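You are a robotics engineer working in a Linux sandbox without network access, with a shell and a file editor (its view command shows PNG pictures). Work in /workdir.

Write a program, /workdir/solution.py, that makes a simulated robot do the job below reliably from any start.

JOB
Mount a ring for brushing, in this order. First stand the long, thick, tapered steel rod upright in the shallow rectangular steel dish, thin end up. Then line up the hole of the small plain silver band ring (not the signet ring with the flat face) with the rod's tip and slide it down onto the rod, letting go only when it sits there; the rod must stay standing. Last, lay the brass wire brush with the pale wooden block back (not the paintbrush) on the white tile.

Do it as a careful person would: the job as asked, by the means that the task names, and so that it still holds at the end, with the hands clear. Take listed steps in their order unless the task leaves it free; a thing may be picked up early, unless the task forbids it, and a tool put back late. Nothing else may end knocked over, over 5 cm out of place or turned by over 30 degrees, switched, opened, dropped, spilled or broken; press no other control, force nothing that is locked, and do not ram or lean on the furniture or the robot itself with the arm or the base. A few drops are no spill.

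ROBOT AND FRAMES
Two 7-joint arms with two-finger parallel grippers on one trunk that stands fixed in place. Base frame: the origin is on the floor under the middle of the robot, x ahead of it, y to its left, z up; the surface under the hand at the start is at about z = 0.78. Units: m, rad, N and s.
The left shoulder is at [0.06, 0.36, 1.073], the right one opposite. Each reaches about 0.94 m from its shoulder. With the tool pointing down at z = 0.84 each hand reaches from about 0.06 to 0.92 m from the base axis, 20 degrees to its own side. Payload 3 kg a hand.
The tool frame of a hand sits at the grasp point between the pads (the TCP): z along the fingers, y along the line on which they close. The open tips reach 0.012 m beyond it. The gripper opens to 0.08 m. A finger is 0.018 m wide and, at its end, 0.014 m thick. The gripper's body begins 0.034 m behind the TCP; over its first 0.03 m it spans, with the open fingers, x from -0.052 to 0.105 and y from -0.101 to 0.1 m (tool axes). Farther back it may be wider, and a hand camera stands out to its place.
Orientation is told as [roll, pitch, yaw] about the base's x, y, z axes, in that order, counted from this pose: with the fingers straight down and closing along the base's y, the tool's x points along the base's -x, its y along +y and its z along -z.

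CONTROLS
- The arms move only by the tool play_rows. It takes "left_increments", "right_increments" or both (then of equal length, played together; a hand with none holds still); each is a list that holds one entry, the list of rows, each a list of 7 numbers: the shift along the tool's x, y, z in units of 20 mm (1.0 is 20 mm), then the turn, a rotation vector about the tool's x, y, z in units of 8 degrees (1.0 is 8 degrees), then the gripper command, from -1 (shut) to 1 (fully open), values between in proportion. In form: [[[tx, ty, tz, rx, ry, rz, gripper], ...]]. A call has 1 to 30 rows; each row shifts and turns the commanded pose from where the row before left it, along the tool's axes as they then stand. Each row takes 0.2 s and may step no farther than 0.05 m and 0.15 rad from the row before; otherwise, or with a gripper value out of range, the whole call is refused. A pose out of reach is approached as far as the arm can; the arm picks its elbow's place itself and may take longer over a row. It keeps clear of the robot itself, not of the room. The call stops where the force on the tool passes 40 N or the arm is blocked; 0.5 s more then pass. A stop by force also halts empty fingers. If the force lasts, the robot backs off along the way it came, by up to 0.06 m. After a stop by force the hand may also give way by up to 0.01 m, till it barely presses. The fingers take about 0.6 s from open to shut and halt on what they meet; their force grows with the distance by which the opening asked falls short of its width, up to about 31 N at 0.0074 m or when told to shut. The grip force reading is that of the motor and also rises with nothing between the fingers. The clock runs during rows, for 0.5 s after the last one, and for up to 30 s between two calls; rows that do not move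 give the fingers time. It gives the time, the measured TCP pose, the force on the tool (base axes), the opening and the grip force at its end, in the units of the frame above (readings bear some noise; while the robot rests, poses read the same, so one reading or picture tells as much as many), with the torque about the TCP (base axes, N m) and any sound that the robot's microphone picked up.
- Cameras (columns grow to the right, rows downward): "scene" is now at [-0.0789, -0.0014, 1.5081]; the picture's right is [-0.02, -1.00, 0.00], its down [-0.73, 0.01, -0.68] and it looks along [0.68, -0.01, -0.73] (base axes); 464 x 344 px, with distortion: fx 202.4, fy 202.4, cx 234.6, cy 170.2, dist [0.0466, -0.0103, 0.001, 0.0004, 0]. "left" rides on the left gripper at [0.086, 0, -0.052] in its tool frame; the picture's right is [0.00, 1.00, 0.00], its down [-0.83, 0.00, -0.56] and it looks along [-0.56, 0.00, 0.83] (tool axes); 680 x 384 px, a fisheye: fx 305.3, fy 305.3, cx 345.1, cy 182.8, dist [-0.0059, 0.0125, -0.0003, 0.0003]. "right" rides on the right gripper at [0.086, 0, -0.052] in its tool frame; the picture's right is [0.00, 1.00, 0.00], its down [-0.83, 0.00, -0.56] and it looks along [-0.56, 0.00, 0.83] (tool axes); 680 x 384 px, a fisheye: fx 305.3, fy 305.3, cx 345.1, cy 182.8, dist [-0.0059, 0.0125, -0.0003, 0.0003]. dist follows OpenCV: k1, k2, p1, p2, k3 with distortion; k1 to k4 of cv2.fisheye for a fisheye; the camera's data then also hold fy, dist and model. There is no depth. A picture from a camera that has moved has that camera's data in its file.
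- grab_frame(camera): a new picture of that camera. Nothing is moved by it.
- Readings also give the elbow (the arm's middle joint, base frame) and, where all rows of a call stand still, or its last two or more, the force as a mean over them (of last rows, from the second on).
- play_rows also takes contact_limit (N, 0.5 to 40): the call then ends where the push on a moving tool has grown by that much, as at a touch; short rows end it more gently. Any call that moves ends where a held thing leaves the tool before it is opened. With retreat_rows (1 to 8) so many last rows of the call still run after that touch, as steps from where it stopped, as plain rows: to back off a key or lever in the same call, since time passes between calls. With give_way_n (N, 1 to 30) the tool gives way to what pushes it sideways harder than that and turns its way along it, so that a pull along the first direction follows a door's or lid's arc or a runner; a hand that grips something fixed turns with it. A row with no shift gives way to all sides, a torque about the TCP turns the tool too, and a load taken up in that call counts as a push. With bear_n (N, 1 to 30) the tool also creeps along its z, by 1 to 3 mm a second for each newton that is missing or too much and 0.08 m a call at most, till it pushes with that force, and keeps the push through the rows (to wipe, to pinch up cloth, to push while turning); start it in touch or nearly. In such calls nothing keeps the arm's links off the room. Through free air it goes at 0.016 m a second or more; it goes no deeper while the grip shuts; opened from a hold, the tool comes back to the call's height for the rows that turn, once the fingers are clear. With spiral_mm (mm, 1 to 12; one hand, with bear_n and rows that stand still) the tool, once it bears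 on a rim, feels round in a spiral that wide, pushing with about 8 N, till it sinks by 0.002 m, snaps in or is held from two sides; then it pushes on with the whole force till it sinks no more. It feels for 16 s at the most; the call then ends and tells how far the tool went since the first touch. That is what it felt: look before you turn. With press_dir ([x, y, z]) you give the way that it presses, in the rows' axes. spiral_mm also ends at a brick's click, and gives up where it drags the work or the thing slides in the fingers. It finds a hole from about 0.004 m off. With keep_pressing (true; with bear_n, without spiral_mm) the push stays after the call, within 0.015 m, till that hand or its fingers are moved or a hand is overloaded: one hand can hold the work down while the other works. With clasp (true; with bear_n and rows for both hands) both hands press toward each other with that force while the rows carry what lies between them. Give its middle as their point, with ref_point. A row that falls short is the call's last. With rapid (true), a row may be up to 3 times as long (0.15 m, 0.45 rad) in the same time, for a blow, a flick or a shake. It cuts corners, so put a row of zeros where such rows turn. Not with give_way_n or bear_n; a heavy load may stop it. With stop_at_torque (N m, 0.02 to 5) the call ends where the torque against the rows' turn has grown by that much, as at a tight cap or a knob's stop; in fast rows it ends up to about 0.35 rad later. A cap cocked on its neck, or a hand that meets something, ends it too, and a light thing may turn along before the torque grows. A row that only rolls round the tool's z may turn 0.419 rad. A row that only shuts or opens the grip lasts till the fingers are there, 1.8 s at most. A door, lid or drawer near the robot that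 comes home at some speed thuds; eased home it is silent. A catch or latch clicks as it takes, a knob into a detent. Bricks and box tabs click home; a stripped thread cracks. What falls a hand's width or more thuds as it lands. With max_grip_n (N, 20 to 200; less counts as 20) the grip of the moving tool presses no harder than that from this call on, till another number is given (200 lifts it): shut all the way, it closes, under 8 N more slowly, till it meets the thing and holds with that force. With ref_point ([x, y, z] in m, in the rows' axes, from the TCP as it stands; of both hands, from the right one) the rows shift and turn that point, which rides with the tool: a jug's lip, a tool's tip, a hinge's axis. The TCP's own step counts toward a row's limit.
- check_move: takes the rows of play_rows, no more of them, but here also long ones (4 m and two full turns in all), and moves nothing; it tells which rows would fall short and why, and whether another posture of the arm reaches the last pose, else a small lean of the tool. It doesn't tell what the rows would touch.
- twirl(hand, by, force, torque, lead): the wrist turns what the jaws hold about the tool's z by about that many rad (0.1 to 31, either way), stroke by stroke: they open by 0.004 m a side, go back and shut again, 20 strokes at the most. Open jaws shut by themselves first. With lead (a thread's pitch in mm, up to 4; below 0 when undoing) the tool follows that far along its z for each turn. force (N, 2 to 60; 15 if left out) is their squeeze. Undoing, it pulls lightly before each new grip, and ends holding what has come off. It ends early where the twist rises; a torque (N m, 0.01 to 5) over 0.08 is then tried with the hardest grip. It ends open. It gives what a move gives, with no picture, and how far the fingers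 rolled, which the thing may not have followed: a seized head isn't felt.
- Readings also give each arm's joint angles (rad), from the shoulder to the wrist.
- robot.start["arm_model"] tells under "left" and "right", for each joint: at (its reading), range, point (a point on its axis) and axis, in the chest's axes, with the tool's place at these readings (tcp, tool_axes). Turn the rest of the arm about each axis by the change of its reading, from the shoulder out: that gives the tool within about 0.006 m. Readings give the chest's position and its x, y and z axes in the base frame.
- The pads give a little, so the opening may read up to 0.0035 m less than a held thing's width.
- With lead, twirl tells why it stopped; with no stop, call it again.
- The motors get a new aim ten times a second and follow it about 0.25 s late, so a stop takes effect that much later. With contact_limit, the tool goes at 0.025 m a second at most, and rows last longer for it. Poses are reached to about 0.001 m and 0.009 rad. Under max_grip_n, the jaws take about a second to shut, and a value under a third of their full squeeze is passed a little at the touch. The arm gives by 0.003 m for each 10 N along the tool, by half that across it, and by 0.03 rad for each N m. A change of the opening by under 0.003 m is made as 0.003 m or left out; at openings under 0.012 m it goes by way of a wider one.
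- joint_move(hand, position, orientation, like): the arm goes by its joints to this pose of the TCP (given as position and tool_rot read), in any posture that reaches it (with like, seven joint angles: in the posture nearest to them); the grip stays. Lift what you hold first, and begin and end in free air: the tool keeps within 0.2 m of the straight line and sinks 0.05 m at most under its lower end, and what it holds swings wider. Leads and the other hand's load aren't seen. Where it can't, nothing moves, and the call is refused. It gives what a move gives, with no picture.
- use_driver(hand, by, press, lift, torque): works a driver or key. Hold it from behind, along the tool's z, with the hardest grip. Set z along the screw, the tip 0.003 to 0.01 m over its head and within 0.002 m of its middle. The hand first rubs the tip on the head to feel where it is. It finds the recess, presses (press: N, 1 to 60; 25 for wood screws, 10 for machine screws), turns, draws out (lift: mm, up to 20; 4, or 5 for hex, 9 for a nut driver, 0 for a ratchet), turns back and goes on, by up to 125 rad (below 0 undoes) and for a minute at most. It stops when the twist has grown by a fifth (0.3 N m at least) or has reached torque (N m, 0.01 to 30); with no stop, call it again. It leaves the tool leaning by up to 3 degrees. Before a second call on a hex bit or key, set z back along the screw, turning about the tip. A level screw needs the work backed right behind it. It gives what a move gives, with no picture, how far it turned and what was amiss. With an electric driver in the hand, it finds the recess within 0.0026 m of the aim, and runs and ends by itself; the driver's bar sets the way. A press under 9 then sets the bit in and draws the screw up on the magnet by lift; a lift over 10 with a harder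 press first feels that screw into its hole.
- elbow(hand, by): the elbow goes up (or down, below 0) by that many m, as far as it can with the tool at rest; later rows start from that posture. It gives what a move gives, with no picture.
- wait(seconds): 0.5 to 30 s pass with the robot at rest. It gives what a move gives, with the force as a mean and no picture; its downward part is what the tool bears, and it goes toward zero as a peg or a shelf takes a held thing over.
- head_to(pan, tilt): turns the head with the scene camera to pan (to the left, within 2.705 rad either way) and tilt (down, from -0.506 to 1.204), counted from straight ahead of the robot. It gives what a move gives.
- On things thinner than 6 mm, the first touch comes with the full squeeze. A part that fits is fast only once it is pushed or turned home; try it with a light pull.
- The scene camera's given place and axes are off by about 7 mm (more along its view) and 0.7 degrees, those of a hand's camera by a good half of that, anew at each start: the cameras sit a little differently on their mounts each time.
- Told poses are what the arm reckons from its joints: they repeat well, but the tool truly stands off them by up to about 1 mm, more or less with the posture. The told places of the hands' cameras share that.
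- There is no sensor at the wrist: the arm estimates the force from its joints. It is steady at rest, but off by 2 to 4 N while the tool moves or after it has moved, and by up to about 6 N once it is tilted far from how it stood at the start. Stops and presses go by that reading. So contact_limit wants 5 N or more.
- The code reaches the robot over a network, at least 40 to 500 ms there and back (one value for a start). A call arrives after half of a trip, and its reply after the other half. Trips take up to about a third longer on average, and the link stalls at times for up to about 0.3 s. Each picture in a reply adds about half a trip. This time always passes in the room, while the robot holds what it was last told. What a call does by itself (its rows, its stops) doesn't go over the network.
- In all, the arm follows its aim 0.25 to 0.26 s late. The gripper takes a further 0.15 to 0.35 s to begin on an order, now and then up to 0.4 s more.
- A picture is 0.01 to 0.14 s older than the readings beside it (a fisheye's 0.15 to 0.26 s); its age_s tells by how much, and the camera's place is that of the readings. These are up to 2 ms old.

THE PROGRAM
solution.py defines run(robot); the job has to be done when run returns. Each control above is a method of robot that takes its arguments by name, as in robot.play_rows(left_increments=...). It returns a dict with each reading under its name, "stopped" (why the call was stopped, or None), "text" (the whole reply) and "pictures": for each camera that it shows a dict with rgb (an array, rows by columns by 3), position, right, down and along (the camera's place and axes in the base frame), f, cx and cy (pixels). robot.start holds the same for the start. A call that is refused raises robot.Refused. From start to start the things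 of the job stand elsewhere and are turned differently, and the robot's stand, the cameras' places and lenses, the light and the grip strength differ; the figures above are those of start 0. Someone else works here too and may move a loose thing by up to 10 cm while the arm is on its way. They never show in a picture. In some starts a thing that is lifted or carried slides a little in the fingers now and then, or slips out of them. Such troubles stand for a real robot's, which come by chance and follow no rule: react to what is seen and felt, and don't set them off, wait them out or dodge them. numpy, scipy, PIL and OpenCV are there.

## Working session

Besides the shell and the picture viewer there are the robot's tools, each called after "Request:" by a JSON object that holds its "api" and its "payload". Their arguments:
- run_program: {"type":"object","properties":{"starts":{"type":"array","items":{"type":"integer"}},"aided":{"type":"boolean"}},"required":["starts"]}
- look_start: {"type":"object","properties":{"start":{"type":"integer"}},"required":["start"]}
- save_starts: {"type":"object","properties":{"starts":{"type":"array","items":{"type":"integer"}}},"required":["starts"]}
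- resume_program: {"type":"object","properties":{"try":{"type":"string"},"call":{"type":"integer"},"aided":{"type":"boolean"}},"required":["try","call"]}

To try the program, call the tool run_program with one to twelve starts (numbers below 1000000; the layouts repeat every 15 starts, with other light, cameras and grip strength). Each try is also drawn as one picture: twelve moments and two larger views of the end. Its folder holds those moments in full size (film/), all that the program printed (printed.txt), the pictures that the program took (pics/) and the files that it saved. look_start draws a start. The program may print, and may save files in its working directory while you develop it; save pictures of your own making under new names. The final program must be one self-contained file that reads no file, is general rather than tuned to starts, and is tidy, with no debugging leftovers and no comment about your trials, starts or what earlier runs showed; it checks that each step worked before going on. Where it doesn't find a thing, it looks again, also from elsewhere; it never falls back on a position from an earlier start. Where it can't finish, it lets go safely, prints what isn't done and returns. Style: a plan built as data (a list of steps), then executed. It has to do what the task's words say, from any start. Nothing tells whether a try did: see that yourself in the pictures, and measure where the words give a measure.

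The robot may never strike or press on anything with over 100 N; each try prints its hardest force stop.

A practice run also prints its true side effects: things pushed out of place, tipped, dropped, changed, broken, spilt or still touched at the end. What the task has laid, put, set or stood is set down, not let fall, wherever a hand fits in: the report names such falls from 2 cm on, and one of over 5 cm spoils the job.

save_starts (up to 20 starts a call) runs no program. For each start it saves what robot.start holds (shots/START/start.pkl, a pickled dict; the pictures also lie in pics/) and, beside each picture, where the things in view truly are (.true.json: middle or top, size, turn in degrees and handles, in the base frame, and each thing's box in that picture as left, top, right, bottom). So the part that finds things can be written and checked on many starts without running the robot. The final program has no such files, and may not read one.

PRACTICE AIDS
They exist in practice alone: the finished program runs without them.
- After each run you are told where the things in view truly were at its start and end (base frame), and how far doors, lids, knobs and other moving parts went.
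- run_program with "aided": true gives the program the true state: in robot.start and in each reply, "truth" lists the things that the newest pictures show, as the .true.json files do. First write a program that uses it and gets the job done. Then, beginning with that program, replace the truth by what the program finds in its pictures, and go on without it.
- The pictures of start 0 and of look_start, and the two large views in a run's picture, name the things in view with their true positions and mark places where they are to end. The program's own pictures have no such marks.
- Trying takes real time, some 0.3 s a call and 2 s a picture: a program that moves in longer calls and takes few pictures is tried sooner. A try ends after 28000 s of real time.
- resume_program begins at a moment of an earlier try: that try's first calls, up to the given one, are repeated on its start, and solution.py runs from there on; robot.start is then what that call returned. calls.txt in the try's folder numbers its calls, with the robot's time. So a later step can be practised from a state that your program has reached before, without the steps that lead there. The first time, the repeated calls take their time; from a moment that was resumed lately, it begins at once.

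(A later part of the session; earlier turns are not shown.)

```bash
cd /workdir && cat src/a_head.py src/b_view.py src/d_find.py
```

```text
"""Mount a ring for brushing: stand the rod in the dish, slide the band ring onto it, lay the brush on the tile."""
from contextlib import suppress
from dataclasses import dataclass
from itertools import combinations, product

import cv2
import numpy as np
from scipy import fft, ndimage
from scipy.optimize import least_squares
from scipy.spatial.transform import Rotation

TABLE = 0.78
WORK_AREA = (0.18, 0.90, -0.62, 0.60)
TALLEST = 0.17
SIDES = {"right": -1, "left": 1}
UP = np.array([0.0, 0.0, 1.0])
TOOL_DOWN = np.diag([-1.0, 1.0, -1.0])
CAMERA_IN_TOOL = np.array([0.086, 0.0, -0.052])

ROD_LENGTH, ROD_BALANCE, ROD_TAPER = 0.220, 0.105, 0.0375
ROD_GRIP_WIDTH, ROD_GRIP_DEPTH = 0.0197, 0.0048
ROD_PROFILE = ([0.0, 0.0599, 0.0601, ROD_LENGTH], [0.009, 0.009, 0.0115, 0.0055])
DISH_SIZE, DISH_CORNER, DISH_RIM, DISH_FLOOR = (0.110, 0.080), 0.014, 0.018, 0.004
RING_BORE, RING_RIM, RING_OUTSIDE, RING_HEIGHT, RING_SEAT = 0.0067, 0.00745, 0.008, 0.012, 0.025
BRUSH_LENGTH, BRUSH_SECTION = 0.080, (0.022, 0.036)
TILE_HEIGHT = 0.006


class Setback(Exception):
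    """A step did not work out; it may be tried again."""


# ---------------------------------------------------------------- geometry

def unit(v):
    return v / np.linalg.norm(v, axis=-1, keepdims=True)


def heading(angle):
    return np.stack([np.cos(angle), np.sin(angle), np.zeros_like(angle)], -1)


def bearing(v):
    return np.arctan2(v[1], v[0])


def turn(vector):
    return Rotation.from_rotvec(vector).as_matrix()


def frame(z, x):
    """Axes with the given z, and with x as near to the given one as can be."""
    z = unit(z)
    x = unit(x - z * (x @ z))
    return np.column_stack([x, np.cross(z, x), z])


def leaning(azimuth, tilt):
    """Tool axes for fingers that lean from straight down toward the azimuth, which is the camera's side."""
    return frame(np.sin(tilt) * heading(azimuth) - np.cos(tilt) * UP,
                 np.cos(tilt) * heading(azimuth) + np.sin(tilt) * UP)


@dataclass
class Placement:
    """A point of a thing and its axis, in the base frame or, for a held thing, in the tool frame."""
    point: np.ndarray
    axis: np.ndarray

    def moved(self, shift, spin):
        return Placement(self.point + shift, turn(spin) @ self.axis)

    def gripped_at(self, pose):
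        """From the base frame into that of the tool at this pose."""
        return Placement((self.point - pose[0]) @ pose[1], self.axis @ pose[1])

    def seen_from(self, view):
        return view.tool[0] + self.point @ view.tool[1].T, self.axis @ view.tool[1].T

    def brought_to(self, place, azimuth, axis=UP):
        """The pose that brings a held thing's point to the place and its axis along this one, with the camera toward
        the azimuth."""
        axes = frame(axis, heading(azimuth - np.pi / 2)) @ frame(self.axis, np.array([0.0, 1.0, 0.0])).T
        return place - axes @ self.point, axes


def search(score, start, spread, rounds=12, count=240):
    """The best of a population of guesses that is bred from its best members; score() rates many guesses at once."""
    random = np.random.default_rng(0)
    pool = start + np.array(spread) * random.uniform(-1, 1, (3 * count, len(start)))
    for _ in range(rounds):
        values = score(pool)
        best = pool[np.argsort(-values)[:count // 10]]
        a, b, c = best[random.integers(len(best), size=(3, count))]
        pool = np.vstack([best, a + (b - c) * random.uniform(0, 0.9, a.shape)])
    return best[0], values.max()


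def box_points(x, y, z, spacing):
    """Points over the surface of a box given by its three ranges."""
    ticks = [np.linspace(a, b, max(2, int(np.ceil(abs(b - a) / spacing)) + 1)) for a, b in (x, y, z)]
    grid = np.stack(np.meshgrid(*ticks, indexing="ij"), -1)
    shell = np.ones(grid.shape[:3], bool)
    shell[1:-1, 1:-1, 1:-1] = False
    return grid[shell]


def finger_boxes(opening):
    """The fingers and their carriers as boxes in the tool frame."""
    half = opening / 2
    parts = ((0.0, 0.014, (-0.006, 0.012)), (0.003, 0.021, (-0.02, -0.006)), (0.0, 0.027, (-0.034, -0.02)))
    return [((-0.009, 0.009), (side * (half + a), side * (half + b)), z) for side in (-1, 1) for a, b, z in parts]


# ---------------------------------------------------------------- pictures

class Grid:
    """Square cells over a part of the table; the first index runs along x."""

    def __init__(self, area, cell):
        self.cell = cell
        self.x = np.arange(area[0], area[1], cell)
        self.y = np.arange(area[2], area[3], cell)
        self.shape = (len(self.x), len(self.y))

    def point(self, index, z):
        return np.stack(np.broadcast_arrays(self.x[0] + index[0] * self.cell, self.y[0] + index[1] * self.cell, z), -1)

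    def index(self, points):
        return (points[..., 0] - self.x[0]) / self.cell, (points[..., 1] - self.y[0]) / self.cell


def around(point, reach):
    return point[0] - reach, point[0] + reach, point[1] - reach, point[1] + reach


class View:
    """A picture from a hand camera. The mount holds that camera's shift and turn from its told place."""

    def __init__(self, picture, mount, tool, opening):
        self.picture, self.mount, self.tool = picture, mount, tool
        self.focus, self.centre = (picture["f"], picture["fy"]), (picture["cx"], picture["cy"])
        self.colour = np.log(np.asarray(picture["rgb"], np.float32) + 12)
        self.smooth = blur(self.colour.mean(2), 0.6)
        self.place()
        rows, columns = np.indices(self.smooth.shape)
        clear = (np.hypot(columns - picture["cx"], rows - picture["cy"]) < picture["f"] * 1.05).astype(np.uint8)
        palm = [((-0.024, 0.024), (y - 0.02, y + 0.02), (-0.05, -0.034)) for y in np.arange(-0.08, 0.09, 0.02)]
        for box in finger_boxes(opening) + palm:
            hull = cv2.convexHull(self.project(tool[0] + box_points(*box, 0.01) @ tool[1].T).astype(np.int32))
            cv2.fillConvexPoly(clear, hull, 0)
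        self.clear = cv2.erode(clear, np.ones((3, 3), np.uint8)).astype(np.float32)
        self.well_clear = cv2.erode(clear, np.ones((25, 25), np.uint8), borderValue=1).astype(np.float32)
        self.table_tints = np.median(tints(self.colour[40:240:4, 140:540:4]), axis=(0, 1))

    def place(self):
        told = np.array([self.picture[k] for k in ("right", "down", "along")], float).T
        self.position = self.picture["position"] + told @ self.mount[:3]
        self.axes = Rotation.from_matrix(told).as_matrix() @ turn(self.mount[3:])

    def project(self, points):
        local = (points - self.position) @ self.axes
        off_axis = np.hypot(local[..., 0], local[..., 1]) + 1e-12
        angle = np.arctan2(off_axis, local[..., 2])
        scale = angle * np.polyval([*self.picture["dist"][3::-1], 1], np.minimum(angle, 1.4) ** 2) / off_axis
        return local[..., :2] * scale[..., None] * self.focus + self.centre

    def rays(self, pixels):
        flat = (pixels - self.centre) / self.focus
        radius = angle = np.linalg.norm(flat, axis=-1, keepdims=True) + 1e-12
        for _ in range(5):
            angle = radius / np.polyval([*self.picture["dist"][3::-1], 1], angle ** 2)
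        return np.concatenate([flat / radius * np.sin(angle), np.cos(angle)], -1) @ self.axes.T

    def on_level(self, pixels, z):
        rays = self.rays(pixels)
        return self.position + rays * (z - self.position[2]) / rays[..., 2:]

    def sample(self, points, *layers):
        """The layers' values where a two-dimensional array of points shows."""
        pixels = self.project(points).astype(np.float32)
        return [cv2.remap(layer, pixels, None, cv2.INTER_LINEAR) for layer in layers]

    def top_view(self, grid, z, slant=1.0):
        """The picture drawn onto the level z, and a weight that falls off with the slant of the sight."""
        points = grid.point(np.indices(np.array(grid.shape) // 8 + 2) * 8, z)
        steepness = np.linalg.norm(points[..., :2] - self.position[:2], axis=-1) / (self.position[2] - z)
        pixels, weight = (cv2.warpAffine(np.float32(layer), np.eye(2, 3) * 8, grid.shape[::-1])
                          for layer in (self.project(points), np.exp(-(steepness / slant) ** 2)))
        seen = cv2.erode(cv2.remap(self.well_clear, pixels, None, cv2.INTER_NEAREST), np.ones((5, 5), np.uint8))
        return cv2.remap(self.colour, pixels, None, cv2.INTER_LINEAR), seen * weight


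def blur(image, sigma):
    return cv2.GaussianBlur(image, (0, 0), sigma)


def match_patch(patch, window):
    """How far from the window's middle the patch shows, and how sharply in each direction; None if it does not."""
    fit = cv2.matchTemplate(window, patch, cv2.TM_CCOEFF_NORMED)
    u, v = np.unravel_index(fit.argmax(), fit.shape)
    reach = len(fit) // 2
    if fit[u, v] < 0.55 or not (0 < u < 2 * reach and 0 < v < 2 * reach):
        return None
    c = fit[u - 1:u + 2, v - 1:v + 2].astype(float)
    cross = (c[0, 2] + c[2, 0] - c[0, 0] - c[2, 2]) / 4
    sharpness = np.array([[2 * c[1, 1] - c[0, 1] - c[2, 1], cross], [cross, 2 * c[1, 1] - c[1, 0] - c[1, 2]]])
    if np.linalg.eigvalsh(sharpness)[0] < 0.01:
        return None
    shift = np.linalg.solve(sharpness, [(c[2, 1] - c[0, 1]) / 2, (c[1, 2] - c[1, 0]) / 2]) + (u - reach, v - reach)
    return shift, np.linalg.cholesky(sharpness / 0.2)


def table_matches(views, reach, stride):
    """Patches of the table top that show in two views: those views, the pixels in each, and a weight."""
    grid, half = Grid(WORK_AREA, 0.0015), 14
    pad, patterns, weights, matches = half + reach, [], [], []
    for view in views:
        colour, weight = view.top_view(grid, TABLE)
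        grey = colour.mean(2)
        patterns.append(np.tanh((blur(grey, 0.8) - blur(grey, 4)) / 0.05))
        weights.append(ndimage.minimum_filter(weight, 2 * pad, mode="constant"))
    for i, j in product(*(range(pad, size - pad, stride) for size in grid.shape)):
        seen = sorted((k for k in range(len(views)) if weights[k][i, j] > 0.2), key=lambda k: -weights[k][i, j])[:6]
        for a, b in [(a, b) for a, b in combinations(seen, 2) if a in seen[:2]]:
            match = match_patch(patterns[a][i - half:i + half + 1, j - half:j + half + 1],
                                patterns[b][i - pad:i + pad + 1, j - pad:j + pad + 1])
            if match:
                spots = grid.point((i, j), TABLE), grid.point(match[0] + (i, j), TABLE)
                matches.append(((a, b), (views[a].project(spots[0]), views[b].project(spots[1])), match[1]))
    return matches


def calibrate(views):
    """Finds the cameras' mounts from patches of the table top that show in several views."""
    mounts = list({id(v.mount): v.mount for v in views}.values())

    def set_mounts(values):
        for mount, value in zip(mounts, values.reshape(-1, 6)):
            mount[:] = value
        for view in views:
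            view.place()

    for reach, stride, tolerance in ((12, 36, 0.0015), (3, 18, 0.0003)):
        matches = table_matches(views, reach, stride)
        if len(matches) < 30:
            return False
        which, pixels, weights = (np.array(column) for column in zip(*matches))

        def misfit(values):
            set_mounts(values)
            spots = np.zeros(which.shape + (3,))
            for k, view in enumerate(views):
                spots[which == k] = view.on_level(pixels[which == k], TABLE)
            gaps = np.einsum("ni,nij->nj", (spots[:, 0] - spots[:, 1])[:, :2], weights)
            size = np.linalg.norm(gaps, axis=1, keepdims=True) / tolerance + 1e-9
            prior = values.reshape(-1, 6) / ([0.005] * 3 + [0.01] * 3)
            return np.append(gaps / tolerance / np.sqrt(1 + size ** 2), prior)

        set_mounts(least_squares(misfit, np.concatenate(mounts), x_scale=0.003).x)
    return True


# ---------------------------------------------------------------- finding things on the table

def cues(views, grid, z):
    """Maps of what the views show at the level z: thin bright lines, bright and yellow patches, strong colour,
    blackness, edge directions."""
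    mm = 0.001 / grid.cell
    total = np.zeros((8,) + grid.shape, np.float32)
    for view in views:
        colour, weight = view.top_view(grid, z, 0.8)
        if weight.max() < 0.02:
            continue
        grey, red, yellow = cv2.split(blur(tints(colour), 0.5 * mm))
        along_x, along_y = np.gradient(blur(grey, 0.5 * mm), 1 / mm)
        energy = along_x ** 2 + along_y ** 2 + 0.04 ** 2
        hue = cv2.magnitude(*(blur(tint, 2 * mm) - float(bare)
                              for tint, bare in zip((red, yellow), view.table_tints[1:])))
        total += weight * np.array([
            np.tanh((grey - blur(grey, 2 * mm)) / 0.06), np.tanh((grey - blur(grey, 6 * mm)) / 0.12),
            np.tanh((yellow - blur(yellow, 6 * mm)) / 0.04),
            np.clip(hue / 0.15 - 0.5, 0, 1), np.clip((view.table_tints[0] - grey) / 0.3 - 1, 0, 1),
            (along_x ** 2 - along_y ** 2) / energy, 2 * along_x * along_y / energy, np.ones_like(grey)])
    maps = total[:7] / (total[7] + 0.002)
    return [*maps[:5], maps[5] + 1j * maps[6]]


LINE, BRIGHT, YELLOW, COLOUR, BLACK, EDGE, RAISED = range(7)


def outline(length, width, corner, grow=0.0):
    """Points, as complex numbers, evenly along a rounded rectangle, and their outward normals."""
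    normals = np.exp(1j * np.linspace(0, 2 * np.pi, 65)[:-1] + 0.05j)
    centres = np.sign(normals.real) * (length / 2 - corner) + 1j * np.sign(normals.imag) * (width / 2 - corner)
    points = centres + (corner + grow) * normals
    points, normals = np.append(points, points[0]), np.append(normals, normals[0])
    way = np.append(0, np.cumsum(np.abs(np.diff(points))))
    stops = np.arange(0, way[-1], 0.001)
    return np.interp(stops, way, points), np.interp(stops, way, normals)


@dataclass
class Shape:
    """How a thing looks from above: the height of its outline, and groups of (cue, points, weights)."""
    height: float
    marks: list
    symmetry: float
    least_score: float
    section: tuple = None

    @property
    def reach(self):
        return max(np.abs(points).max() for _, points, _ in self.marks)

    def turned(self, yaw):
        for cue, points, weights in self.marks:
            shares = np.full(len(points), 1 / len(points))
            yield cue, points * np.exp(1j * yaw), weights * np.exp(-2j * yaw * (cue == EDGE)) * shares


def rim_marks(length, width, corner):
    return [(LINE, outline(length, width, corner, grow)[0], weight)
            for grow, weight in ((0, 0.7), (-0.003, -0.35), (0.003, -0.35))]


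def patch_marks(cue, points, normals):
    return [(EDGE, points, 0.5 * np.conj(normals) ** 2), (cue, points - 0.003 * normals, 0.3),
            (cue, points + 0.003 * normals, -0.3)]


def rod_marks(free):
    """The rod lies along x, with its thin end ahead, its point of balance at the origin and bare table at these
    distances beside it."""
    along = np.arange(0.001, ROD_LENGTH, 0.002)
    radius, axis = np.interp(along, *ROD_PROFILE), along - ROD_BALANCE + 0j

    def sides(grow):
        return np.append(axis + 1j * (radius + grow), axis - 1j * (radius + grow))

    beyond = np.append(axis[:8] - 0.022, axis[-8:] + 0.022)
    return [(EDGE, sides(-0.002), -0.6), (EDGE, sides(0.006), 0.5), (COLOUR, axis, -1.0), (BLACK, sides(0.025), -1.2),
            (RAISED, axis, 0.7), (RAISED, beyond, -0.15)] + [(RAISED, sides(distance), -0.5) for distance in free]


def tipped_brush_marks():
    """The brush lies on its side, with its pale back toward +y and its brass bristles toward -y."""
    points, normals = outline(0.078, 0.011, 0.002)
    row, beyond = np.linspace(-0.03, 0.03, 20), np.outer((-1, 1), np.linspace(0.046, 0.058, 6)).ravel()
    return patch_marks(BRIGHT, points + 0.0125j, normals) + [
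        (BRIGHT, beyond + 0.0125j, -0.3), (COLOUR, np.append(row, row - 0.01j), 0.5),
        (COLOUR, np.concatenate([row - 0.028j, row + 0.028j, beyond, beyond - 0.01j]), -0.5)]


def tipped_ring_marks():
    """The ring lies on its side with its axis along x: a small bright patch with square ends and a glint down its
    middle."""
    glint, end = np.linspace(-0.0045, 0.0045, 10) + 0j, RING_HEIGHT / 2 + 1j * np.linspace(-0.004, 0.004, 9)
    return [(LINE, glint, 0.4), (COLOUR, glint, -0.5), (EDGE, np.append(end, -end), 0.5),
            (EDGE, np.append(glint + 0.002j, glint - 0.002j), -0.25),
            (BRIGHT, outline(0.008, 0.008, 0.001)[0], 0.3),
            (BRIGHT, outline(RING_HEIGHT, 2 * RING_OUTSIDE, 0.002, 0.003)[0], -0.4)]


ROD = Shape(0.0098, rod_marks((0.012, 0.025, 0.04)), np.pi, 0.44)
PROPPED_ROD = Shape(0.02, rod_marks((0.012,)), np.pi, 0.42)
DISH = Shape(DISH_RIM, rim_marks(DISH_SIZE[0] - 0.002, DISH_SIZE[1] - 0.002, DISH_CORNER - 0.001), np.pi, 0.55)
RING = Shape(RING_HEIGHT, rim_marks(2 * RING_RIM, 2 * RING_RIM, RING_RIM), 0.01, 0.72)
RAISED_RING = Shape(RING_HEIGHT + 0.006, RING.marks, 0.01, 0.72)
TIPPED_RING = Shape(RING_HEIGHT, tipped_ring_marks(), np.pi, 0.9)
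BRUSH_LOOKS = ((patch_marks(BRIGHT, *outline(0.078, 0.022, 0.003)), np.pi, 0.7, BRUSH_SECTION),
               (tipped_brush_marks(), 2 * np.pi, 0.92, BRUSH_SECTION[::-1]))
BRUSHES = [Shape(section[1] + lift, *look, section) for lift in (0.0, 0.007) for *look, section in BRUSH_LOOKS]
BRUSHES_ON_TILE = [
    Shape(height + TILE_HEIGHT, patch_marks(YELLOW, *outline(0.078, width, 0.003)), np.pi, 0.3, (width, height))
    for width, height in (BRUSH_SECTION, BRUSH_SECTION[::-1])]


@dataclass
class Found:
    place: np.ndarray
    yaw: float
    score: float
    shape: Shape = None


def candidates(shape, views, area, terrain=None, count=3):
    """The likeliest places and turns for a shape with its middle in the area, roughly."""
    z, pad = TABLE + shape.height, shape.reach + 0.012
    grid = Grid(np.add(area, (-pad, pad, -pad, pad)), 0.001)
    shrink = 1 if shape.reach < 0.02 else 2
    maps = cues(views, grid, z)
    if terrain:
        maps.append(np.interp(terrain.height(grid.point(np.indices(grid.shape), z)),
                              [0.005, 0.009, 2.6 * shape.height, 3.2 * shape.height], [0, 1, 1, 0]))
    maps = [ndimage.gaussian_filter(m, 0.6 * shrink)[::shrink, ::shrink] for m in maps]
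    cell = grid.cell * shrink
    half = int(pad / cell)
    size = [cv2.getOptimalDFTSize(n) for n in maps[0].shape]
    spectra = {cue: np.conj(fft.fft2(np.conj(maps[cue]), size)) for cue, _, _ in shape.marks}
    best, best_yaw = -9, 0
    for yaw in np.arange(0, shape.symmetry, 0.005 / shape.reach):
        kernels = {cue: np.zeros(size, np.complex64) for cue in spectra}
        for cue, points, weights in shape.turned(yaw):
            np.add.at(kernels[cue],
                      (np.rint(points.real / cell).astype(int), np.rint(points.imag / cell).astype(int)), weights)
        score = fft.fft2(sum(spectra[cue] * fft.fft2(kernels[cue]) for cue in spectra)).real / np.prod(size)
        score = score[half:maps[0].shape[0] - half, half:maps[0].shape[1] - half]
        best, best_yaw = np.maximum(best, score), np.where(score > best, yaw, best_yaw)
    peaks = sorted(map(tuple, np.argwhere(best == ndimage.maximum_filter(best, int(max(0.015, shape.reach) / cell)))),
                   key=lambda p: -best[p])
    return [Found(grid.point((np.array(peak) + half) * shrink, z), best_yaw[peak], best[peak])
            for peak in peaks[:count]]


def refine(shape, views, guess):
    grid = Grid(around(guess.place, shape.reach + 0.015), 0.0005)
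    maps = cues(views, grid, guess.place[2])

    def score(x):
        total = 0
        for cue, points, weights in shape.turned(x[:, 2:]):
            index = grid.index(np.stack([points.real + x[:, :1], points.imag + x[:, 1:2]], -1))
            total = total + (ndimage.map_coordinates(maps[cue], index, order=1) * weights).real.sum(1)
        return total

    best, value = search(score, np.append(guess.place[:2], guess.yaw), [0.003, 0.003, 0.005 / shape.reach], 8, 80)
    return Found(np.append(best[:2], guess.place[2]), best[2], value, shape)


def locate(shape, views, area, leniency=1.0):
    """The shape's place and turn in the area, or None if it does not show there."""
    found = max((refine(shape, views, guess) for guess in candidates(shape, views, area)), key=lambda f: f.score)
    return found if found.score > shape.least_score * leniency else None


def locate_any(shapes, views, area):
    """The best match among the shapes that a thing may have."""
    return max(filter(None, (locate(shape, views, area) for shape in shapes)),
               key=lambda found: found.score / found.shape.least_score, default=None)


def find_fallen_ring(views, first_views):
    """A ring on its side or on top of something flat, clear of the table's edge, at a place where nothing like it
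    showed at first."""
    area = np.add(WORK_AREA, (0.03, 0, 0, 0))
    rings = [refine(shape, views, guess) for shape in (RAISED_RING, TIPPED_RING)
             for guess in candidates(shape, views, area, count=6)]
    rings = [ring for ring in rings
             if ring.score > max(ring.shape.least_score, refine(ring.shape, first_views, ring).score + 0.45)]
    return max(rings, key=lambda ring: ring.score / ring.shape.least_score, default=None)


def find_tile(views, dish):
    """The tile is the large white patch that is not the dish. Its outline is kept for later looks."""
    grid = Grid(WORK_AREA, 0.001)
    total, weights = 0, 0
    for view in views:
        colour, weight = view.top_view(grid, TABLE + TILE_HEIGHT, 0.8)
        light, red, yellow = cv2.split(tints(colour) - view.table_tints)
        total, weights = total + weight * ((light > 0.3) & (np.abs(red) < 0.12) & (yellow < 0.08)), weights + weight
    white = np.uint8(total > 0.5 * weights + 0.05)
    if dish:
        cv2.circle(white, np.int32(grid.index(dish.place))[::-1].tolist(), 65, 0, -1)
    patches, _ = cv2.findContours(cv2.morphologyEx(white, cv2.MORPH_OPEN, np.ones((7, 7))), cv2.RETR_EXTERNAL,
                                  cv2.CHAIN_APPROX_NONE)
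    areas = [(cv2.contourArea(patch), cv2.convexHull(patch)) for patch in patches]
    hulls = [hull for area, hull in areas if 3000 < area < 15000 and area > 0.6 * cv2.contourArea(hull)]
    if not hulls:
        return None
    hull = max(hulls, key=cv2.contourArea)
    moments = cv2.moments(hull)
    place = grid.point((moments["m01"] / moments["m00"], moments["m10"] / moments["m00"]), TABLE + TILE_HEIGHT)
    corners = grid.point(cv2.boxPoints(cv2.minAreaRect(hull))[:, ::-1].T, 0)
    yaw = bearing(max(corners[1] - corners[0], corners[2] - corners[1], key=np.linalg.norm))
    corners = grid.point(cv2.approxPolyDP(hull, 2, True)[:, 0, ::-1].T, 0) - place
    corners = corners[:, :2] @ [1, 1j] * np.exp(-1j * yaw)
    points, normals = [], []
    for a, b in zip(corners, np.roll(corners, 1)):
        normal = 1j * (b - a) / abs(b - a)
        points += list(np.linspace(a, b, int(abs(b - a) / 0.002) + 1))
        normals += [normal * np.sign((a / normal).real)] * (len(points) - len(normals))
    marks = patch_marks(BRIGHT, np.array(points), np.array(normals))
    return Found(place, yaw, 1.0, Shape(TILE_HEIGHT, marks, 2 * np.pi, 0.6))
```

```bash
cd /workdir && cat src/c_height.py src/e_fit.py; cat dev/off.py dev/pp.py dev/build.sh; ls dev; ls runs | tail -30
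```

```text
# ---------------------------------------------------------------- heights

def tints(colour):
    """Brightness, red against green and green against blue."""
    return cv2.transform(colour, np.array([[1 / 3, 1 / 3, 1 / 3], [1, -1, 0], [0, 1, -1]]))


def raised(layer, view, grid, height):
    """A layer drawn on the table, redrawn on a surface that much above the table."""
    gain = (view.position[2] - TABLE) / (view.position[2] - TABLE - height)
    i, j = grid.index(view.position)
    if np.ndim(height) == 0:
        move = np.array([[gain, 0, j * (1 - gain)], [0, gain, i * (1 - gain)]])
        return cv2.warpAffine(layer, move, grid.shape[::-1], flags=cv2.INTER_LINEAR | cv2.WARP_INVERSE_MAP)
    rows, columns = np.indices(grid.shape)
    return cv2.remap(layer, np.float32(j + gain * (columns - j)), np.float32(i + gain * (rows - i)), cv2.INTER_LINEAR)


def smoothest_choice(cost, step=0.06, jump=0.9):
    """The best level for each cell, where neighbours prefer to agree (semi-global matching)."""
    total = np.zeros_like(cost)
    for axis in (1, 2):
        for way in (1, -1):
            running = 0
            for line, out in zip(np.moveaxis(cost, axis, 0)[::way], np.moveaxis(total, axis, 0)[::way]):
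                running = line + running
                out += running
                running = running - running.min(0)
                running = np.minimum(np.minimum(running, jump), ndimage.minimum_filter1d(running, 3, axis=0) + step)
    return total.argmin(0)


def measure_heights(views, grid):
    """How high things stand on each cell. Low things lie at the level where the views' fine patterns agree;
    tall things stand where the views see through neither to that surface nor to the colour of the bare table."""
    patterns, sights = [], []
    for view in views:
        colour, weight = view.top_view(grid, TABLE)
        detail = tints(blur(colour, 0.6) - blur(colour, 2.0)) * np.float32([1, 1.5, 1])
        detail /= np.sqrt(blur((detail ** 2).sum(2), 1.2) + 0.015 ** 2)[..., None]
        patterns.append(np.dstack([detail * weight[..., None], weight]))
        light, red, yellow = cv2.split(tints(blur(colour, 1.0)) - view.table_tints)
        sights.append(np.dstack([(np.hypot(red, yellow) < 0.07) & (light < 0.3) & (weight > 0.02), weight > 0.02]))

    levels = np.concatenate([np.arange(-0.06, -0.002, 0.005), np.arange(0, 0.05, 0.002)])
    cost = np.zeros((len(levels),) + grid.shape, np.float32)
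    for k, level in enumerate(levels):
        total, squares = 0, 0
        for view, pattern in zip(views, patterns):
            moved = raised(pattern, view, grid, level)
            total, squares = total + moved, squares + moved ** 2
        pairs = total ** 2 - squares
        cost[k] = 0.04 * (level != 0) - blur(pairs[..., :3].sum(2) / (pairs[..., 3] + 0.3), 1.2)
    surface = levels[smoothest_choice(cost)]

    for view, pattern in zip(views, patterns):
        pattern[:] = raised(pattern, view, grid, surface)
    total = sum(patterns)
    for own, sight in zip(patterns, sights):
        a, b = own[..., :3], (total - own)[..., :3]
        likeness = blur((a * b).sum(2), 3) / np.sqrt(blur((a * a).sum(2), 3) * blur((b * b).sum(2), 3) + 1e-9)
        sight[..., 0] |= (likeness > 0.45) & sight[..., 1] & (own[..., 3] > 0.1) & (total[..., 3] - own[..., 3] > 0.5)
    levels, solid = np.arange(0.055, TALLEST, 0.005), []
    for level in levels:
        through, seen = cv2.split(sum(raised(np.float32(sight), view, grid, level)
                                      for view, sight in zip(views, sights)))
        solid.append(ndimage.binary_opening((through < 0.3 * seen) & (seen > 1.9), np.ones((3, 3))))
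    heights = np.float32(ndimage.minimum_filter(np.maximum(surface, 0), 5))
    lumps, _ = ndimage.label(solid)
    for label in np.flatnonzero(np.bincount(lumps.ravel())[1:] * grid.cell ** 2 * 0.005 > 2e-5) + 1:
        level, rows, columns = np.nonzero(lumps == label)
        if levels[level.min()] < 0.08:
            cv2.fillConvexPoly(heights, cv2.convexHull(np.int32(np.column_stack([columns, rows]))), levels[level.max()])
    return heights


# ---------------------------------------------------------------- measuring the rod and the ring in space

def dot(a, b):
    return (a * b).sum(-1, keepdims=True)


def brightness_across(view, points, outward, offsets):
    """The picture's brightness some pixels outward from each point of an outline, and which points are in sight."""
    pixels = view.project(points)
    normal = unit(view.project(points + 2e-4 * outward) - pixels)
    values = [cv2.remap(view.smooth, np.float32(pixels + offset * normal), None, cv2.INTER_LINEAR)
              for offset in offsets]
    return np.array(values), cv2.remap(view.clear, np.float32(pixels), None, cv2.INTER_LINEAR)


def outline_strength(view, points, outward, run, scale):
    """For each run of points along an outline: how surely a body ends there, and how much of the run is in sight."""
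    values, seen = brightness_across(view, points, outward, scale * np.array([-1.0, 1.0, 3.0, 5.0]))
    runs = (len(points), -1, run)
    steps = ((values[1::2] - values[::2]) * seen).reshape(2, *runs).mean(-1)
    sure = steps ** 2 / (steps ** 2 + 0.12 ** 2)
    return sure[0] - 0.5 * sure[1], seen.reshape(runs).mean(-1)


def rod_outline(view, base, axis, span):
    """The two sides and the two ends of the rod as a view sees them, for many guesses of its base and axis."""
    base, axis = base[:, None], axis[:, None]
    along = np.linspace(*span, 56)[:, None]
    radius = np.interp(along, *ROD_PROFILE)
    sight = base - view.position
    away = sight - axis * dot(sight, axis)
    sine = np.minimum(radius / np.linalg.norm(away, axis=-1, keepdims=True), 0.9)
    away = unit(away)
    side = np.cross(axis, away)
    outward = [way * side * np.sqrt(1 - sine ** 2) - away * sine for way in (1, -1)]
    points = [base + along * axis + radius * out for out in outward]
    arc = np.linspace(-0.9, 0.9, 8)[:, None]
    for end, way in ((0.0, -1), (ROD_LENGTH, 1)):
        radial = side * np.sin(arc) - away * np.cos(arc) * np.sign(way * (dot(sight, axis) + end))
        points.append(base + end * axis + np.interp(end, *ROD_PROFILE) * radial)
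        outward.append(radial + way * axis * np.cos(arc))
    return np.concatenate(points, 1), np.concatenate(outward, 1)


def rod_score(views, base, axis, span=(0.0, ROD_LENGTH), scale=1.0):
    """How well the rod's outline fits the views, for many guesses of its base and axis."""
    shares = np.append(np.ones(28), np.repeat([2.0 * (span[0] == 0), 2.0 * (span[1] == ROD_LENGTH)], 2))
    total, weights = 0.0, 0.0
    for view in views:
        strength, seen = outline_strength(view, *rod_outline(view, base, axis, span), 4, scale)
        total, weights = total + (strength * seen) @ shares, weights + seen.mean(0) @ shares
    return total / (weights + 2.0)


def fit_lying_rod(views, guess, spread):
    """Fits the rod's outline near a guess. The spread is how far that may be off lengthwise, sideways, in height, in
    slope and in turn."""
    ways = frame(UP, guess.axis).T

    def moved(x):
        rod = guess.moved(x[..., :3] @ ways, x[..., 3:] @ ways[1:])
        resting = TABLE + (ROD_PROFILE[1] - np.subtract(ROD_PROFILE[0], ROD_BALANCE) * rod.axis[..., 2:]).max(-1)
        rod.point[..., 2] = np.maximum(rod.point[..., 2], resting)
        return rod

    def score(x):
        rod = moved(x)
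        return rod_score(views, rod.point - ROD_BALANCE * rod.axis, rod.axis)

    best, value = search(score, np.zeros(5), spread)
    return moved(best), value


def find_lying_rod(views, terrain):
    """The rod's point of balance and its axis, toward the thin end. It lies flat on the table or, failing that, propped
    on something."""
    for shape, spread in ((ROD, [0.02, 0.004, 0, 0, 0.05]), (PROPPED_ROD, [0.03, 0.006, 0.02, 0.18, 0.06])):
        fits = []
        for guess in candidates(shape, views, WORK_AREA, terrain, 2):
            near = sorted(views, key=lambda view: np.linalg.norm(view.position - guess.place))[:8]
            for way in (1, -1):
                flat = Placement(np.append(guess.place[:2], TABLE + ROD.height),
                                 unit(way * heading(guess.yaw) - ROD_TAPER * UP))
                rod, score = fit_lying_rod(near, flat, spread)
                fits.append(((guess.score + score) / 2, rod))
        score, rod = max(fits, key=lambda fit: fit[0])
        if score > shape.least_score:
            return rod
    return None


def fit_held_rod(view, held, width):
    """Where the rod lies in the fingers now: lengthwise by its width between them, otherwise by its outline close to
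    the camera."""
    along, across = (ROD_GRIP_WIDTH - width) / (2 * ROD_TAPER), np.cross(held.axis, (0, 1, 0))
    between_pads = Placement(held.point + (ROD_GRIP_DEPTH * UP - held.point) @ held.axis * held.axis, held.axis)
    span = ROD_BALANCE + along, min(ROD_BALANCE + along + 0.085, ROD_LENGTH)

    def guess(x):
        rod = between_pads.moved(x[..., :1] * across + x[..., 1:2] * (0, 1, 0),
                                 x[..., 2:3] * (0, 1, 0) + x[..., 3:] * across)
        return Placement(rod.point - along * rod.axis, rod.axis)

    def score(x):
        point, axis = guess(x).seen_from(view)
        doubt = 0.01 * ((x / [0.003, 0.001, 0.3, 0.02]) ** 2).sum(1) + 0.04 * np.tanh((x[:, 2] / 0.04) ** 2)
        return rod_score([view], point - ROD_BALANCE * axis, axis, span, 1.5) - doubt

    fits = [search(score, np.array([0, 0, tilt, 0]), [0.005, 0.002, spread, 0.02], 18, 400)
            for tilt, spread in ((0.0, 0.02), (0.0, 0.15), (-0.35, 0.25), (0.35, 0.25))]
    best, value = max(fits, key=lambda fit: fit[1])
    if value < 0.43:
        raise Setback("the rod does not show in the fingers")
    return guess(best)


def radials(view, centre, axis):
    """Directions round the axis, from the side that faces the view and back to it."""
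    sight = view.position - centre
    near = unit(sight - axis * dot(sight, axis))[:, None]
    angles = np.linspace(0, 2 * np.pi, 48, endpoint=False)[:, None]
    return near * np.cos(angles) + np.cross(axis[:, None], near) * np.sin(angles)


def fit_standing_rod(views, tip, spread, span=(0.0, ROD_LENGTH)):
    """Where the tip of the upright rod is, and how well the rod's outline fits."""
    def outline_fit(x):
        return rod_score(views, x - ROD_LENGTH * UP, np.tile(UP, (len(x), 1)), span)

    def score(x):
        total = outline_fit(x)
        for view in views:
            radial = radials(view, x, UP[None])
            edge = x[:, None] + ROD_PROFILE[1][-1] * radial
            (face, beyond), seen = brightness_across(view, edge, radial, (-1.0, 1.0))
            total += (np.tanh((face - beyond) / 0.4) * seen).mean(1) / len(views)
        return total

    best = search(score, tip, [spread, spread, 0.002], 14)[0]
    return best, outline_fit(best[None])[0]


def find_standing_rod(views, near):
    """The tip of the rod, if it stands within a hand's breadth of the place."""
    grid = Grid(around(near, 0.06), 0.004)
    bases = grid.point(np.indices(grid.shape).reshape(2, -1), TABLE + DISH_FLOOR)
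    base = bases[rod_score(views, bases, np.tile(UP, (len(bases), 1)), scale=2.0).argmax()]
    tip, score = fit_standing_rod(views, base + ROD_LENGTH * UP, 0.004)
    return tip if score > 0.45 else None


def rim_brightness(view, centre, axis):
    """For many guesses of the ring's middle and axis: how clearly the near half of its upper rim shows as a bright
    line."""
    top, radial = (centre + axis * RING_HEIGHT / 2)[:, None], radials(view, centre, axis)[:, range(-14, 15)]
    inside, rim, outside = (view.sample(top + radial * radius, view.smooth)[0]
                            for radius in RING_RIM + np.array([-0.001, 0, 0.001]))
    return (np.tanh((rim - inside) / 0.3) + np.tanh((rim - outside) / 0.3)).mean(1) / 2


def ring_score(view, centre, axis):
    """How well the ring fits: its bright upper rim with both edges, and its lower edges where they show apart from that
    rim."""
    total, radial = 0.4 * rim_brightness(view, centre, axis), radials(view, centre, axis)
    top, drop = (centre + axis * RING_HEIGHT / 2)[:, None], RING_HEIGHT * axis[:, None]

    def contrast(points, inward):
        (behind, metal), _ = brightness_across(view, points, inward, (-1.5, 1.5))
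        return metal - behind

    for weight, radius, way, arc in ((0.5, RING_BORE, 1, range(-7, 8)), (0.6, RING_OUTSIDE, -1, range(14, 35))):
        total += weight * np.tanh(contrast(top + radius * radial[:, arc], way * radial[:, arc]) / 0.4).mean(1)
    for weight, radius, arc in ((0.3, RING_BORE, range(17, 32)), (0.2, RING_OUTSIDE, range(-8, 9))):
        upper = top + radius * radial[:, arc]
        apart = np.clip(np.linalg.norm(view.project(upper - drop) - view.project(upper), axis=-1) / 2.5 - 1, 0, 1)
        total += weight * (apart * np.tanh(np.abs(contrast(upper - drop, radial[:, arc])) / 0.2)).mean(1)
    return total


def fit_held_ring(views, held, play):
    """Where the ring lies in the fingers now. It counts as tilted, or as shifted along its axis within the play, only
    on good evidence."""
    def guess(x):
        return held.moved(x[..., :3], x[..., 3:] * (0, 1, 0))

    def score(x):
        slide = x[:, :3] @ held.axis
        doubt = 0.05 * np.tanh((slide / 0.002) ** 2) + 0.1 * (slide / play) ** 4 + 0.08 * np.tanh((x[:, 3] / 0.05) ** 2)
        return sum(ring_score(view, *guess(x).seen_from(view)) for view in views) / len(views) - doubt

    fits = [search(score, np.zeros(4), [0.006, 0.002, 0.006, tilt], 18, 400) for tilt in (0.02, 0.4)]
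    best, value = max(fits, key=lambda fit: fit[1])
    if value < 0.6:
        raise Setback("the ring does not show in the fingers")
    return guess(best)


def ring_on_rod(views, tip):
    """How clearly the ring's rim shows at its seat on the rod."""
    centres = tip - np.arange(RING_SEAT - 0.003, RING_SEAT + 0.003, 0.0004)[:, None] * UP
    return np.mean([rim_brightness(view, centres, UP[None]) for view in views], 0).max()
import sys; sys.path.insert(0,'/workdir/dev')
from rl import *
class R: start=pickle.load(open('/workdir/shots/1/start.pkl','rb'))
def surveys(r):
    ids=r.by('view_from'); out=[[ids[0]]]
    for a,b in zip(ids,ids[1:]):
        if b!=a+1 or (r.looks[a]['side']=='left' and r.looks[b]['side']=='right'): out.append([])
        out[-1].append(b)
    return out
def truth(r,ids):
    t={}
    for i in ids: t.update(r.looks[i]['truth'])
    return t
def job_at(r,ids,tip=None):
    j=Job(R); j.tip=tip; vs=[r.view(i) for i in ids]; take_stock(j,vs); return j,vs
def all_surveys(pattern='01[5-9]_start*'):
    out=[(f's{s}',(lambda s=s: survey_(s)[0])) for s in sorted(SURV)]
    for d in sorted(glob.glob('/workdir/runs/'+pattern)):
        if not os.path.exists(d+'/log.pkl'): continue
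        r=Run(d)
        for ids in surveys(r)[:3]:
            if len(ids)>=9: out.append((f"{os.path.basename(d).replace('start','')}:{ids[0]}",(lambda r=r,ids=ids:[r.view(i) for i in ids])))
    return out
import sys,glob,cv2,os
from lib import tile_
out,cols,scale=sys.argv[1],int(sys.argv[2]),float(sys.argv[3]); ims=[]
for a in sys.argv[4:]:
    d,ns=a.split(':'); fs=sorted(glob.glob(f'/workdir/runs/{d}/pics/*.png'),key=lambda f:int(os.path.basename(f).split('_')[0]))
    for n in ns.split(','):
        f=fs[int(n)] if n[0]=='-' else next(f for f in fs if int(os.path.basename(f).split('_')[0])==int(n))
        im=cv2.resize(cv2.imread(f),None,fx=scale,fy=scale,interpolation=cv2.INTER_AREA); cv2.putText(im,d[9:]+' '+os.path.basename(f),(3,14),0,0.5,(0,255,255),1); ims.append(im)
cv2.imwrite(out,tile_(ims,cols))
cd /workdir; cat src/*.py > solution.py; [ "$1" = final ] || cat dev/tail.py >> solution.py; python3 -c "import solution"; wc -l solution.py
base.py
build.sh
cam.py
ed.py
edge.py
head.py
kin.py
lg.sh
lib.py
mont.py
moved.py
off.py
pp.py
py
rl.py
scen_mix.py
scen_ring.py
scen_rod.py
scen_tip.py
sidev.py
sm.sh
t_drop.py
t_find.py
t_held.py
t_held2.py
t_level.py
t_new.py
t_path.py
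t_plan.py
t_prop.py
t_ring.py
t_ring2.py
t_ringmap.py
t_side.py
t_side2.py
tail.py
verdict.py
wrap.py
zring.py
025_start73
026_start75
026_start76
026_start77
026_start83
027_start84
027_start85
027_start86
027_start87
027_start88
028_start89
028_start90
028_start91
028_start92
028_start93
029_start89
030_start89
031_start89
032_start89
033_start89
034_start94
034_start95
034_start96
034_start97
034_start98
035_start100
035_start101
035_start102
035_start103
035_start99
```

```bash
cd /workdir && cat dev/rl.py dev/tail.py dev/lib.py; ls runs/035_start103 runs/035_start103/pics | head -80; tail -50 runs/035_start103/calls.txt | cut -c1-250
```

```text
import sys; sys.path.insert(0,'/workdir/dev')
from lib import *
import os
np.set_printoptions(precision=4,suppress=True,linewidth=200)
class Run:
    def __init__(s,d):
        s.d=d if d.startswith('/') else '/workdir/runs/'+d
        s.L=pickle.load(open(s.d+'/log.pkl','rb')); s.looks=s.L['looks']; s.calls=s.L['calls']
        s.files={}
        for f in glob.glob(s.d+'/pics/*_left.json')+glob.glob(s.d+'/pics/*_right.json'):
            s.files.setdefault(tuple(np.round(json.load(open(f))['position'],4)),[]).append(f[:-4]+'png')
    def file(s,n):
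        key=tuple(np.round(s.looks[n]['pic']['position'],4))
        fs=sorted(s.files[key],key=lambda f:int(os.path.basename(f).split('_')[0]))
        k=sum(tuple(np.round(l['pic']['position'],4))==key for l in s.looks[:n])
        return fs[min(k,len(fs)-1)]
    def bgr(s,n): return cv2.imread(s.file(n))
    def view(s,n):
        l=s.looks[n]; p=dict(l['pic']); p['rgb']=s.bgr(n)[:,:,::-1]
        return View(p,l['mount'],l['tool'],l['width'])
    def by(s,who): return [i for i,l in enumerate(s.looks) if l['who']==who]
if __name__=='__main__':
    out,cols,scale=sys.argv[1],int(sys.argv[2]),float(sys.argv[3]); ims=[]
    for a in sys.argv[4:]:
        d,ns=a.split(':'); r=Run(d)
        for n in ns.split(','):
            im=cv2.resize(r.bgr(int(n)),None,fx=scale,fy=scale,interpolation=cv2.INTER_AREA); cv2.putText(im,n,(3,14),0,0.5,(0,255,255),1); ims.append(im)
    cv2.imwrite(out,tile_(ims,cols))


# ===== development logging =====
import sys as _sys, pickle as _pickle, time as _time, functools as _ft, traceback as _tb
_LOG = {'looks': [], 'calls': [], 'truth': {}}
np.set_printoptions(precision=4, suppress=True, linewidth=200)
def _name(x):
    for k, v in list(globals().items()):
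        if v is x and k.isupper(): return k.lower()
        if isinstance(v, list) and k.isupper():
            for i, u in enumerate(v):
                if u is x: return '%s%d' % (k.lower(), i)
    return 'tile'
def _fmt(x):
    if isinstance(x, Found): return 'Found(%s yaw%.1f s%.2f)' % (x.place, np.degrees(x.yaw), x.score)
    if isinstance(x, Placement): return 'Placement(%s %s)' % (x.point * 1000, x.axis)
    if isinstance(x, Route): return 'Route(%s m%.2f d%s az%.0f q%s)' % (x.hand.side, x.merit, None if x.detail is None else np.round(x.detail, 2), np.degrees(bearing(x.poses[0][1][:, 2] + x.poses[0][1][:, 0] * 0.01)), x.posture.round(2))
    if isinstance(x, (tuple, list)): return '(' + ', '.join(_fmt(v) for v in x) + ')'
    if isinstance(x, Shape): return _name(x)
    if isinstance(x, (float, np.floating)): return '%.3f' % x
    return str(x)[:80]
def _wrap(name):
    f = globals().get(name)
    if f is None: return
    @_ft.wraps(f)
    def g(*a, **k):
        t = _time.time(); r = f(*a, **k)
        def ids(v):
            if isinstance(v, View): return ('V', v.n)
            if isinstance(v, list) and v and isinstance(v[0], View): return ('VS', [u.n for u in v])
            if isinstance(v, (Placement, Found)): return (type(v).__name__, {k: x for k, x in v.__dict__.items() if k != 'shape'})
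            if isinstance(v, Shape): return ('Shape', _name(v))
            if isinstance(v, tuple): return tuple(ids(u) for u in v)
            return v if isinstance(v, (np.ndarray, float, int, np.floating, type(None))) else None
        _LOG['calls'].append((name, [ids(v) for v in a], ids(r)))
        print('  ', name, _fmt(a[0]) if isinstance(a[0], Shape) else '', '->', _fmt(r), '%.1fs' % (_time.time() - t)); return r
    globals()[name] = g
for _n in ('locate', 'find_lying_rod', 'fit_lying_rod', 'fit_held_rod', 'fit_standing_rod', 'fit_held_ring', 'find_tile', 'calibrate', 'ring_on_rod', 'find_standing_rod', 'find_fallen_ring', 'find_brush', 'fit_tip', 'fit_loose_ring'): _wrap(_n)
_choose = Job.choose
def _c(self, *a, **k):
    r = _choose(self, *a, **k); print('   choose', _fmt(r)); return r
class _Spy:
    def __init__(s, r): s._r = r; s.start = r.start; s.Refused = r.Refused; s.n = 0; s.clock = 0
    def __getattr__(s, name):
        def call(**k):
            s.n += 1
            try: r = getattr(s._r, name)(**k)
            except s._r.Refused as e: print('  REFUSED', s.n, name, str(e)[:200]); s.n -= 1; raise
            if name == 'joint_move' and r[k['hand'] + '_gripper_width'] < 0.045: print('    jm', s.n, np.array(k['position']), '%.1fs' % (r['clock'] - s.clock))
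            if name == 'wait' and _HOME: print('    home', (_HOME[0] - r[_HOME[1] + '_position']) * 1000)
            s.last = r; s.clock = r.get('clock', s.clock)
            if r.get('stopped'): print('  STOP call', s.n, name, r['stopped'][:90], [(r[h + '_position'], r[h + '_contact_force'], r[h + '_gripper_width']) for h in SIDES if h + '_increments' in k or k.get('hand') == h])
            return r
        return call
_search = search
def search(*a, **k):
    r = _search(*a, **k)
    if _tb.extract_stack()[-2].name.startswith('fit_held'): print('     score %.2f' % r[1], r[0])
    return r
_settle = Hand.settle_up
def _s(self, reply, *a, **k):
    aim = self.aim
    try: return _settle(self, reply, *a, **k)
    except Setback as e:
        print('  SETBACK call', self.robot.n, self.side, e, 'aim', aim[0], 'pose', self.pose[0], self.joints, 'w', self.width, reply['text'][:200].replace('\n', ' ')); raise
Hand.settle_up = _s
_go = Job.go
def _g(self, route):
    if route is not None and _tb.extract_stack()[-2].name != 'view_from': print('   go', _fmt(route), 'clock', route.hand.robot.clock)
    try: return _go(self, route)
    except Setback as e: print('   go failed:', e); raise
Job.go = _g
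_look = Hand.look
_NAMES = {'ring mandrel': 'rod', 'plain band ring': 'ring', 'steel dish': 'dish', 'brass wire brush': 'brush', 'white tile': 'tile'}
def _l(self):
    v = _look(self); v.n = len(_LOG['looks']); tr = self.robot.last.get('truth') or []
    tr = {_NAMES[t['name']]: t for t in tr if t['name'] in _NAMES}
    who = [f.name for f in _tb.extract_stack()[:-1] if not f.name.startswith('<') and f.name != 'look_from'][-1]
    pic = {k: x for k, x in v.picture.items() if k != 'rgb'}
    _LOG['looks'].append(dict(side=self.side, pic=pic, call=self.robot.n, tool=self.pose, width=self.width, truth=tr, who=who, mount=self.mount))
    if who != 'view_from': print('  look', v.n, 'call', self.robot.n, who, self.pose[0], 'w', self.width, {k: (t.get('centre'), t.get('tilt'), t['yaw']) for k, t in tr.items() if k in who})
    return v
Hand.look = _l
_home = Hand.home_in; _HOME = []
def _h(self, *a):
    _HOME[:] = a[0], self.side
    try: _home(self, *a)
    finally: _HOME.clear()
    if self.robot.start.get('truth'):
        tr = {t['name']: t for t in self.robot.grab_frame(camera=self.side)['truth']}
        r, m = tr.get('plain band ring'), tr.get('ring mandrel')
        if r and m: print('  ALIGN', (np.array(r['centre']) - m['centre'])[:2] * 1000, 'tilt', r.get('tilt'), 'resid', (a[0] - self.pose[0]) * 1000)
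Hand.home_in = _h
_run = run
def run(robot):
    out = _sys.stdout; _sys.stdout = open('log.txt', 'w', buffering=1); spy = _Spy(robot)
    try: _run(spy)
    except Exception: _tb.print_exc(file=_sys.stdout); _tb.print_exc(file=out)
    finally:
        print('END clock', spy.clock); _pickle.dump(_LOG, open('log.pkl', 'wb')); _sys.stdout = out
        print(''.join(l for l in open('log.txt') if not l.startswith(' '))[-700:])
import glob,pickle,json,sys,time,numpy as np,cv2
_src=''.join(open(f).read() for f in sorted(glob.glob('/workdir/src/*.py')))
open('/tmp/prog.py','w').write(_src); sys.path.insert(0,'/tmp')
import prog; from prog import *
SURV={int(f.split('start')[1].split('/')[0]):f for f in glob.glob('/workdir/runs/01[12]_start*/survey.pkl')}
def survey_(s,cal=True):
    pics,tr=pickle.load(open(SURV[s],'rb'))
    m={'left':np.zeros(6),'right':np.zeros(6)}
    if cal:
        try: m=pickle.load(open(f'/tmp/cal{s}.pkl','rb'))
        except FileNotFoundError:
            calibrate([View(p,m[c],t,0.08) for c,p,t in pics]); pickle.dump(m,open(f'/tmp/cal{s}.pkl','wb'))
    return [View(p,m[c],t,0.08) for c,p,t in pics],tr,m
def rgb8(col): return np.clip(np.exp(col)-12,0,255).astype(np.uint8)[:,:,::-1].copy()
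def tile_(ims,cols):
    H=max(a.shape[0] for a in ims); W=max(a.shape[1] for a in ims)
    ims=[cv2.copyMakeBorder(a if a.ndim==3 else cv2.cvtColor(a,8),0,H-a.shape[0]+2,0,W-a.shape[1]+2,0) for a in ims]
    while len(ims)%cols: ims.append(np.zeros_like(ims[0]))
    return np.vstack([np.hstack(ims[i:i+cols]) for i in range(0,len(ims),cols)])
def heights(s):
    try: return np.load(f'/tmp/H{s}.npy')
    except FileNotFoundError:
        H=measure_heights(survey_(s)[0],Grid(WORK_AREA,0.002)); np.save(f'/tmp/H{s}.npy',H); return H
def hcol(H): return cv2.applyColorMap((np.sqrt(np.clip(H,0,0.2)/0.2)*255).astype(np.uint8),cv2.COLORMAP_TURBO)[::-1,::-1]
runs/035_start103:
calls.txt
film
film.png
pics
printed.txt
solution.py

runs/035_start103/pics:
000_left.json
000_left.png
000_right.json
000_right.png
000_scene.json
000_scene.png
009_right.json
009_right.png
014_right.json
014_right.png
019_right.json
019_right.png
024_right.json
024_right.png
030_right.json
030_right.png
035_right.json
035_right.png
041_right.json
041_right.png
045_right.json
045_right.png
051_right.json
051_right.png
063_left.json
063_left.png
068_left.json
068_left.png
072_left.json
072_left.png
077_left.json
077_left.png
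083_left.json
083_left.png
088_left.json
088_left.png
094_left.json
094_left.png
099_left.json
099_left.png
105_left.json
105_left.png
111_left.json
111_left.png
116_left.json
116_left.png
131_left.json
131_left.png
136_left.json
136_left.png
142_left.json
142_left.png
145_left.json
145_left.png
159_right.json
159_right.png
162_right.json
162_right.png
178_right.json
178_right.png
181_right.json
181_right.png
184_right.json
184_right.png
201_right.json
201_right.png
205_right.json
205_right.png
217_left.json
217_left.png
231_left.json
158 241.9 s play_rows
159 243.1 s wait
160 244.1 s play_rows
161 246.2 s play_rows
162 247.4 s wait
163 248.3 s play_rows
164 250.4 s play_rows
165 251.8 s wait
166 253.5 s play_rows
167 259.4 s play_rows
168 260.9 s play_rows
169 262.9 s play_rows
170 264.1 s wait
171 264.3 s grab_frame
172 265.7 s play_rows
173 266.9 s wait
174 267.2 s grab_frame
175 270.4 s joint_move
176 272.6 s joint_move
177 273.5 s play_rows
178 275.6 s joint_move
179 277.5 s joint_move
180 280.4 s joint_move
181 281.3 s play_rows
182 282.9 s play_rows
183 284.0 s play_rows
184 285.1 s wait
185 285.4 s grab_frame
186 286.6 s play_rows
187 289.5 s play_rows
188 291.1 s play_rows
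189 292.9 s play_rows
190 294.9 s joint_move
191 296.5 s joint_move
192 298.6 s joint_move
193 300.0 s joint_move
194 301.9 s joint_move
195 303.5 s joint_move
196 304.4 s play_rows
197 305.6 s wait
198 305.8 s grab_frame
199 307.3 s play_rows
200 312.6 s play_rows
201 314.1 s play_rows
202 316.9 s play_rows
203 318.1 s wait
204 318.3 s grab_frame
205 320.9 s joint_move
206 322.8 s joint_move
207 323.7 s play_rows
```

```bash
cd /workdir && dev/py dev/pp.py /tmp/a.png 2 1 035_start103:217,231,238 035_start100:-3,-2,-1
```

```text
(no output)
```

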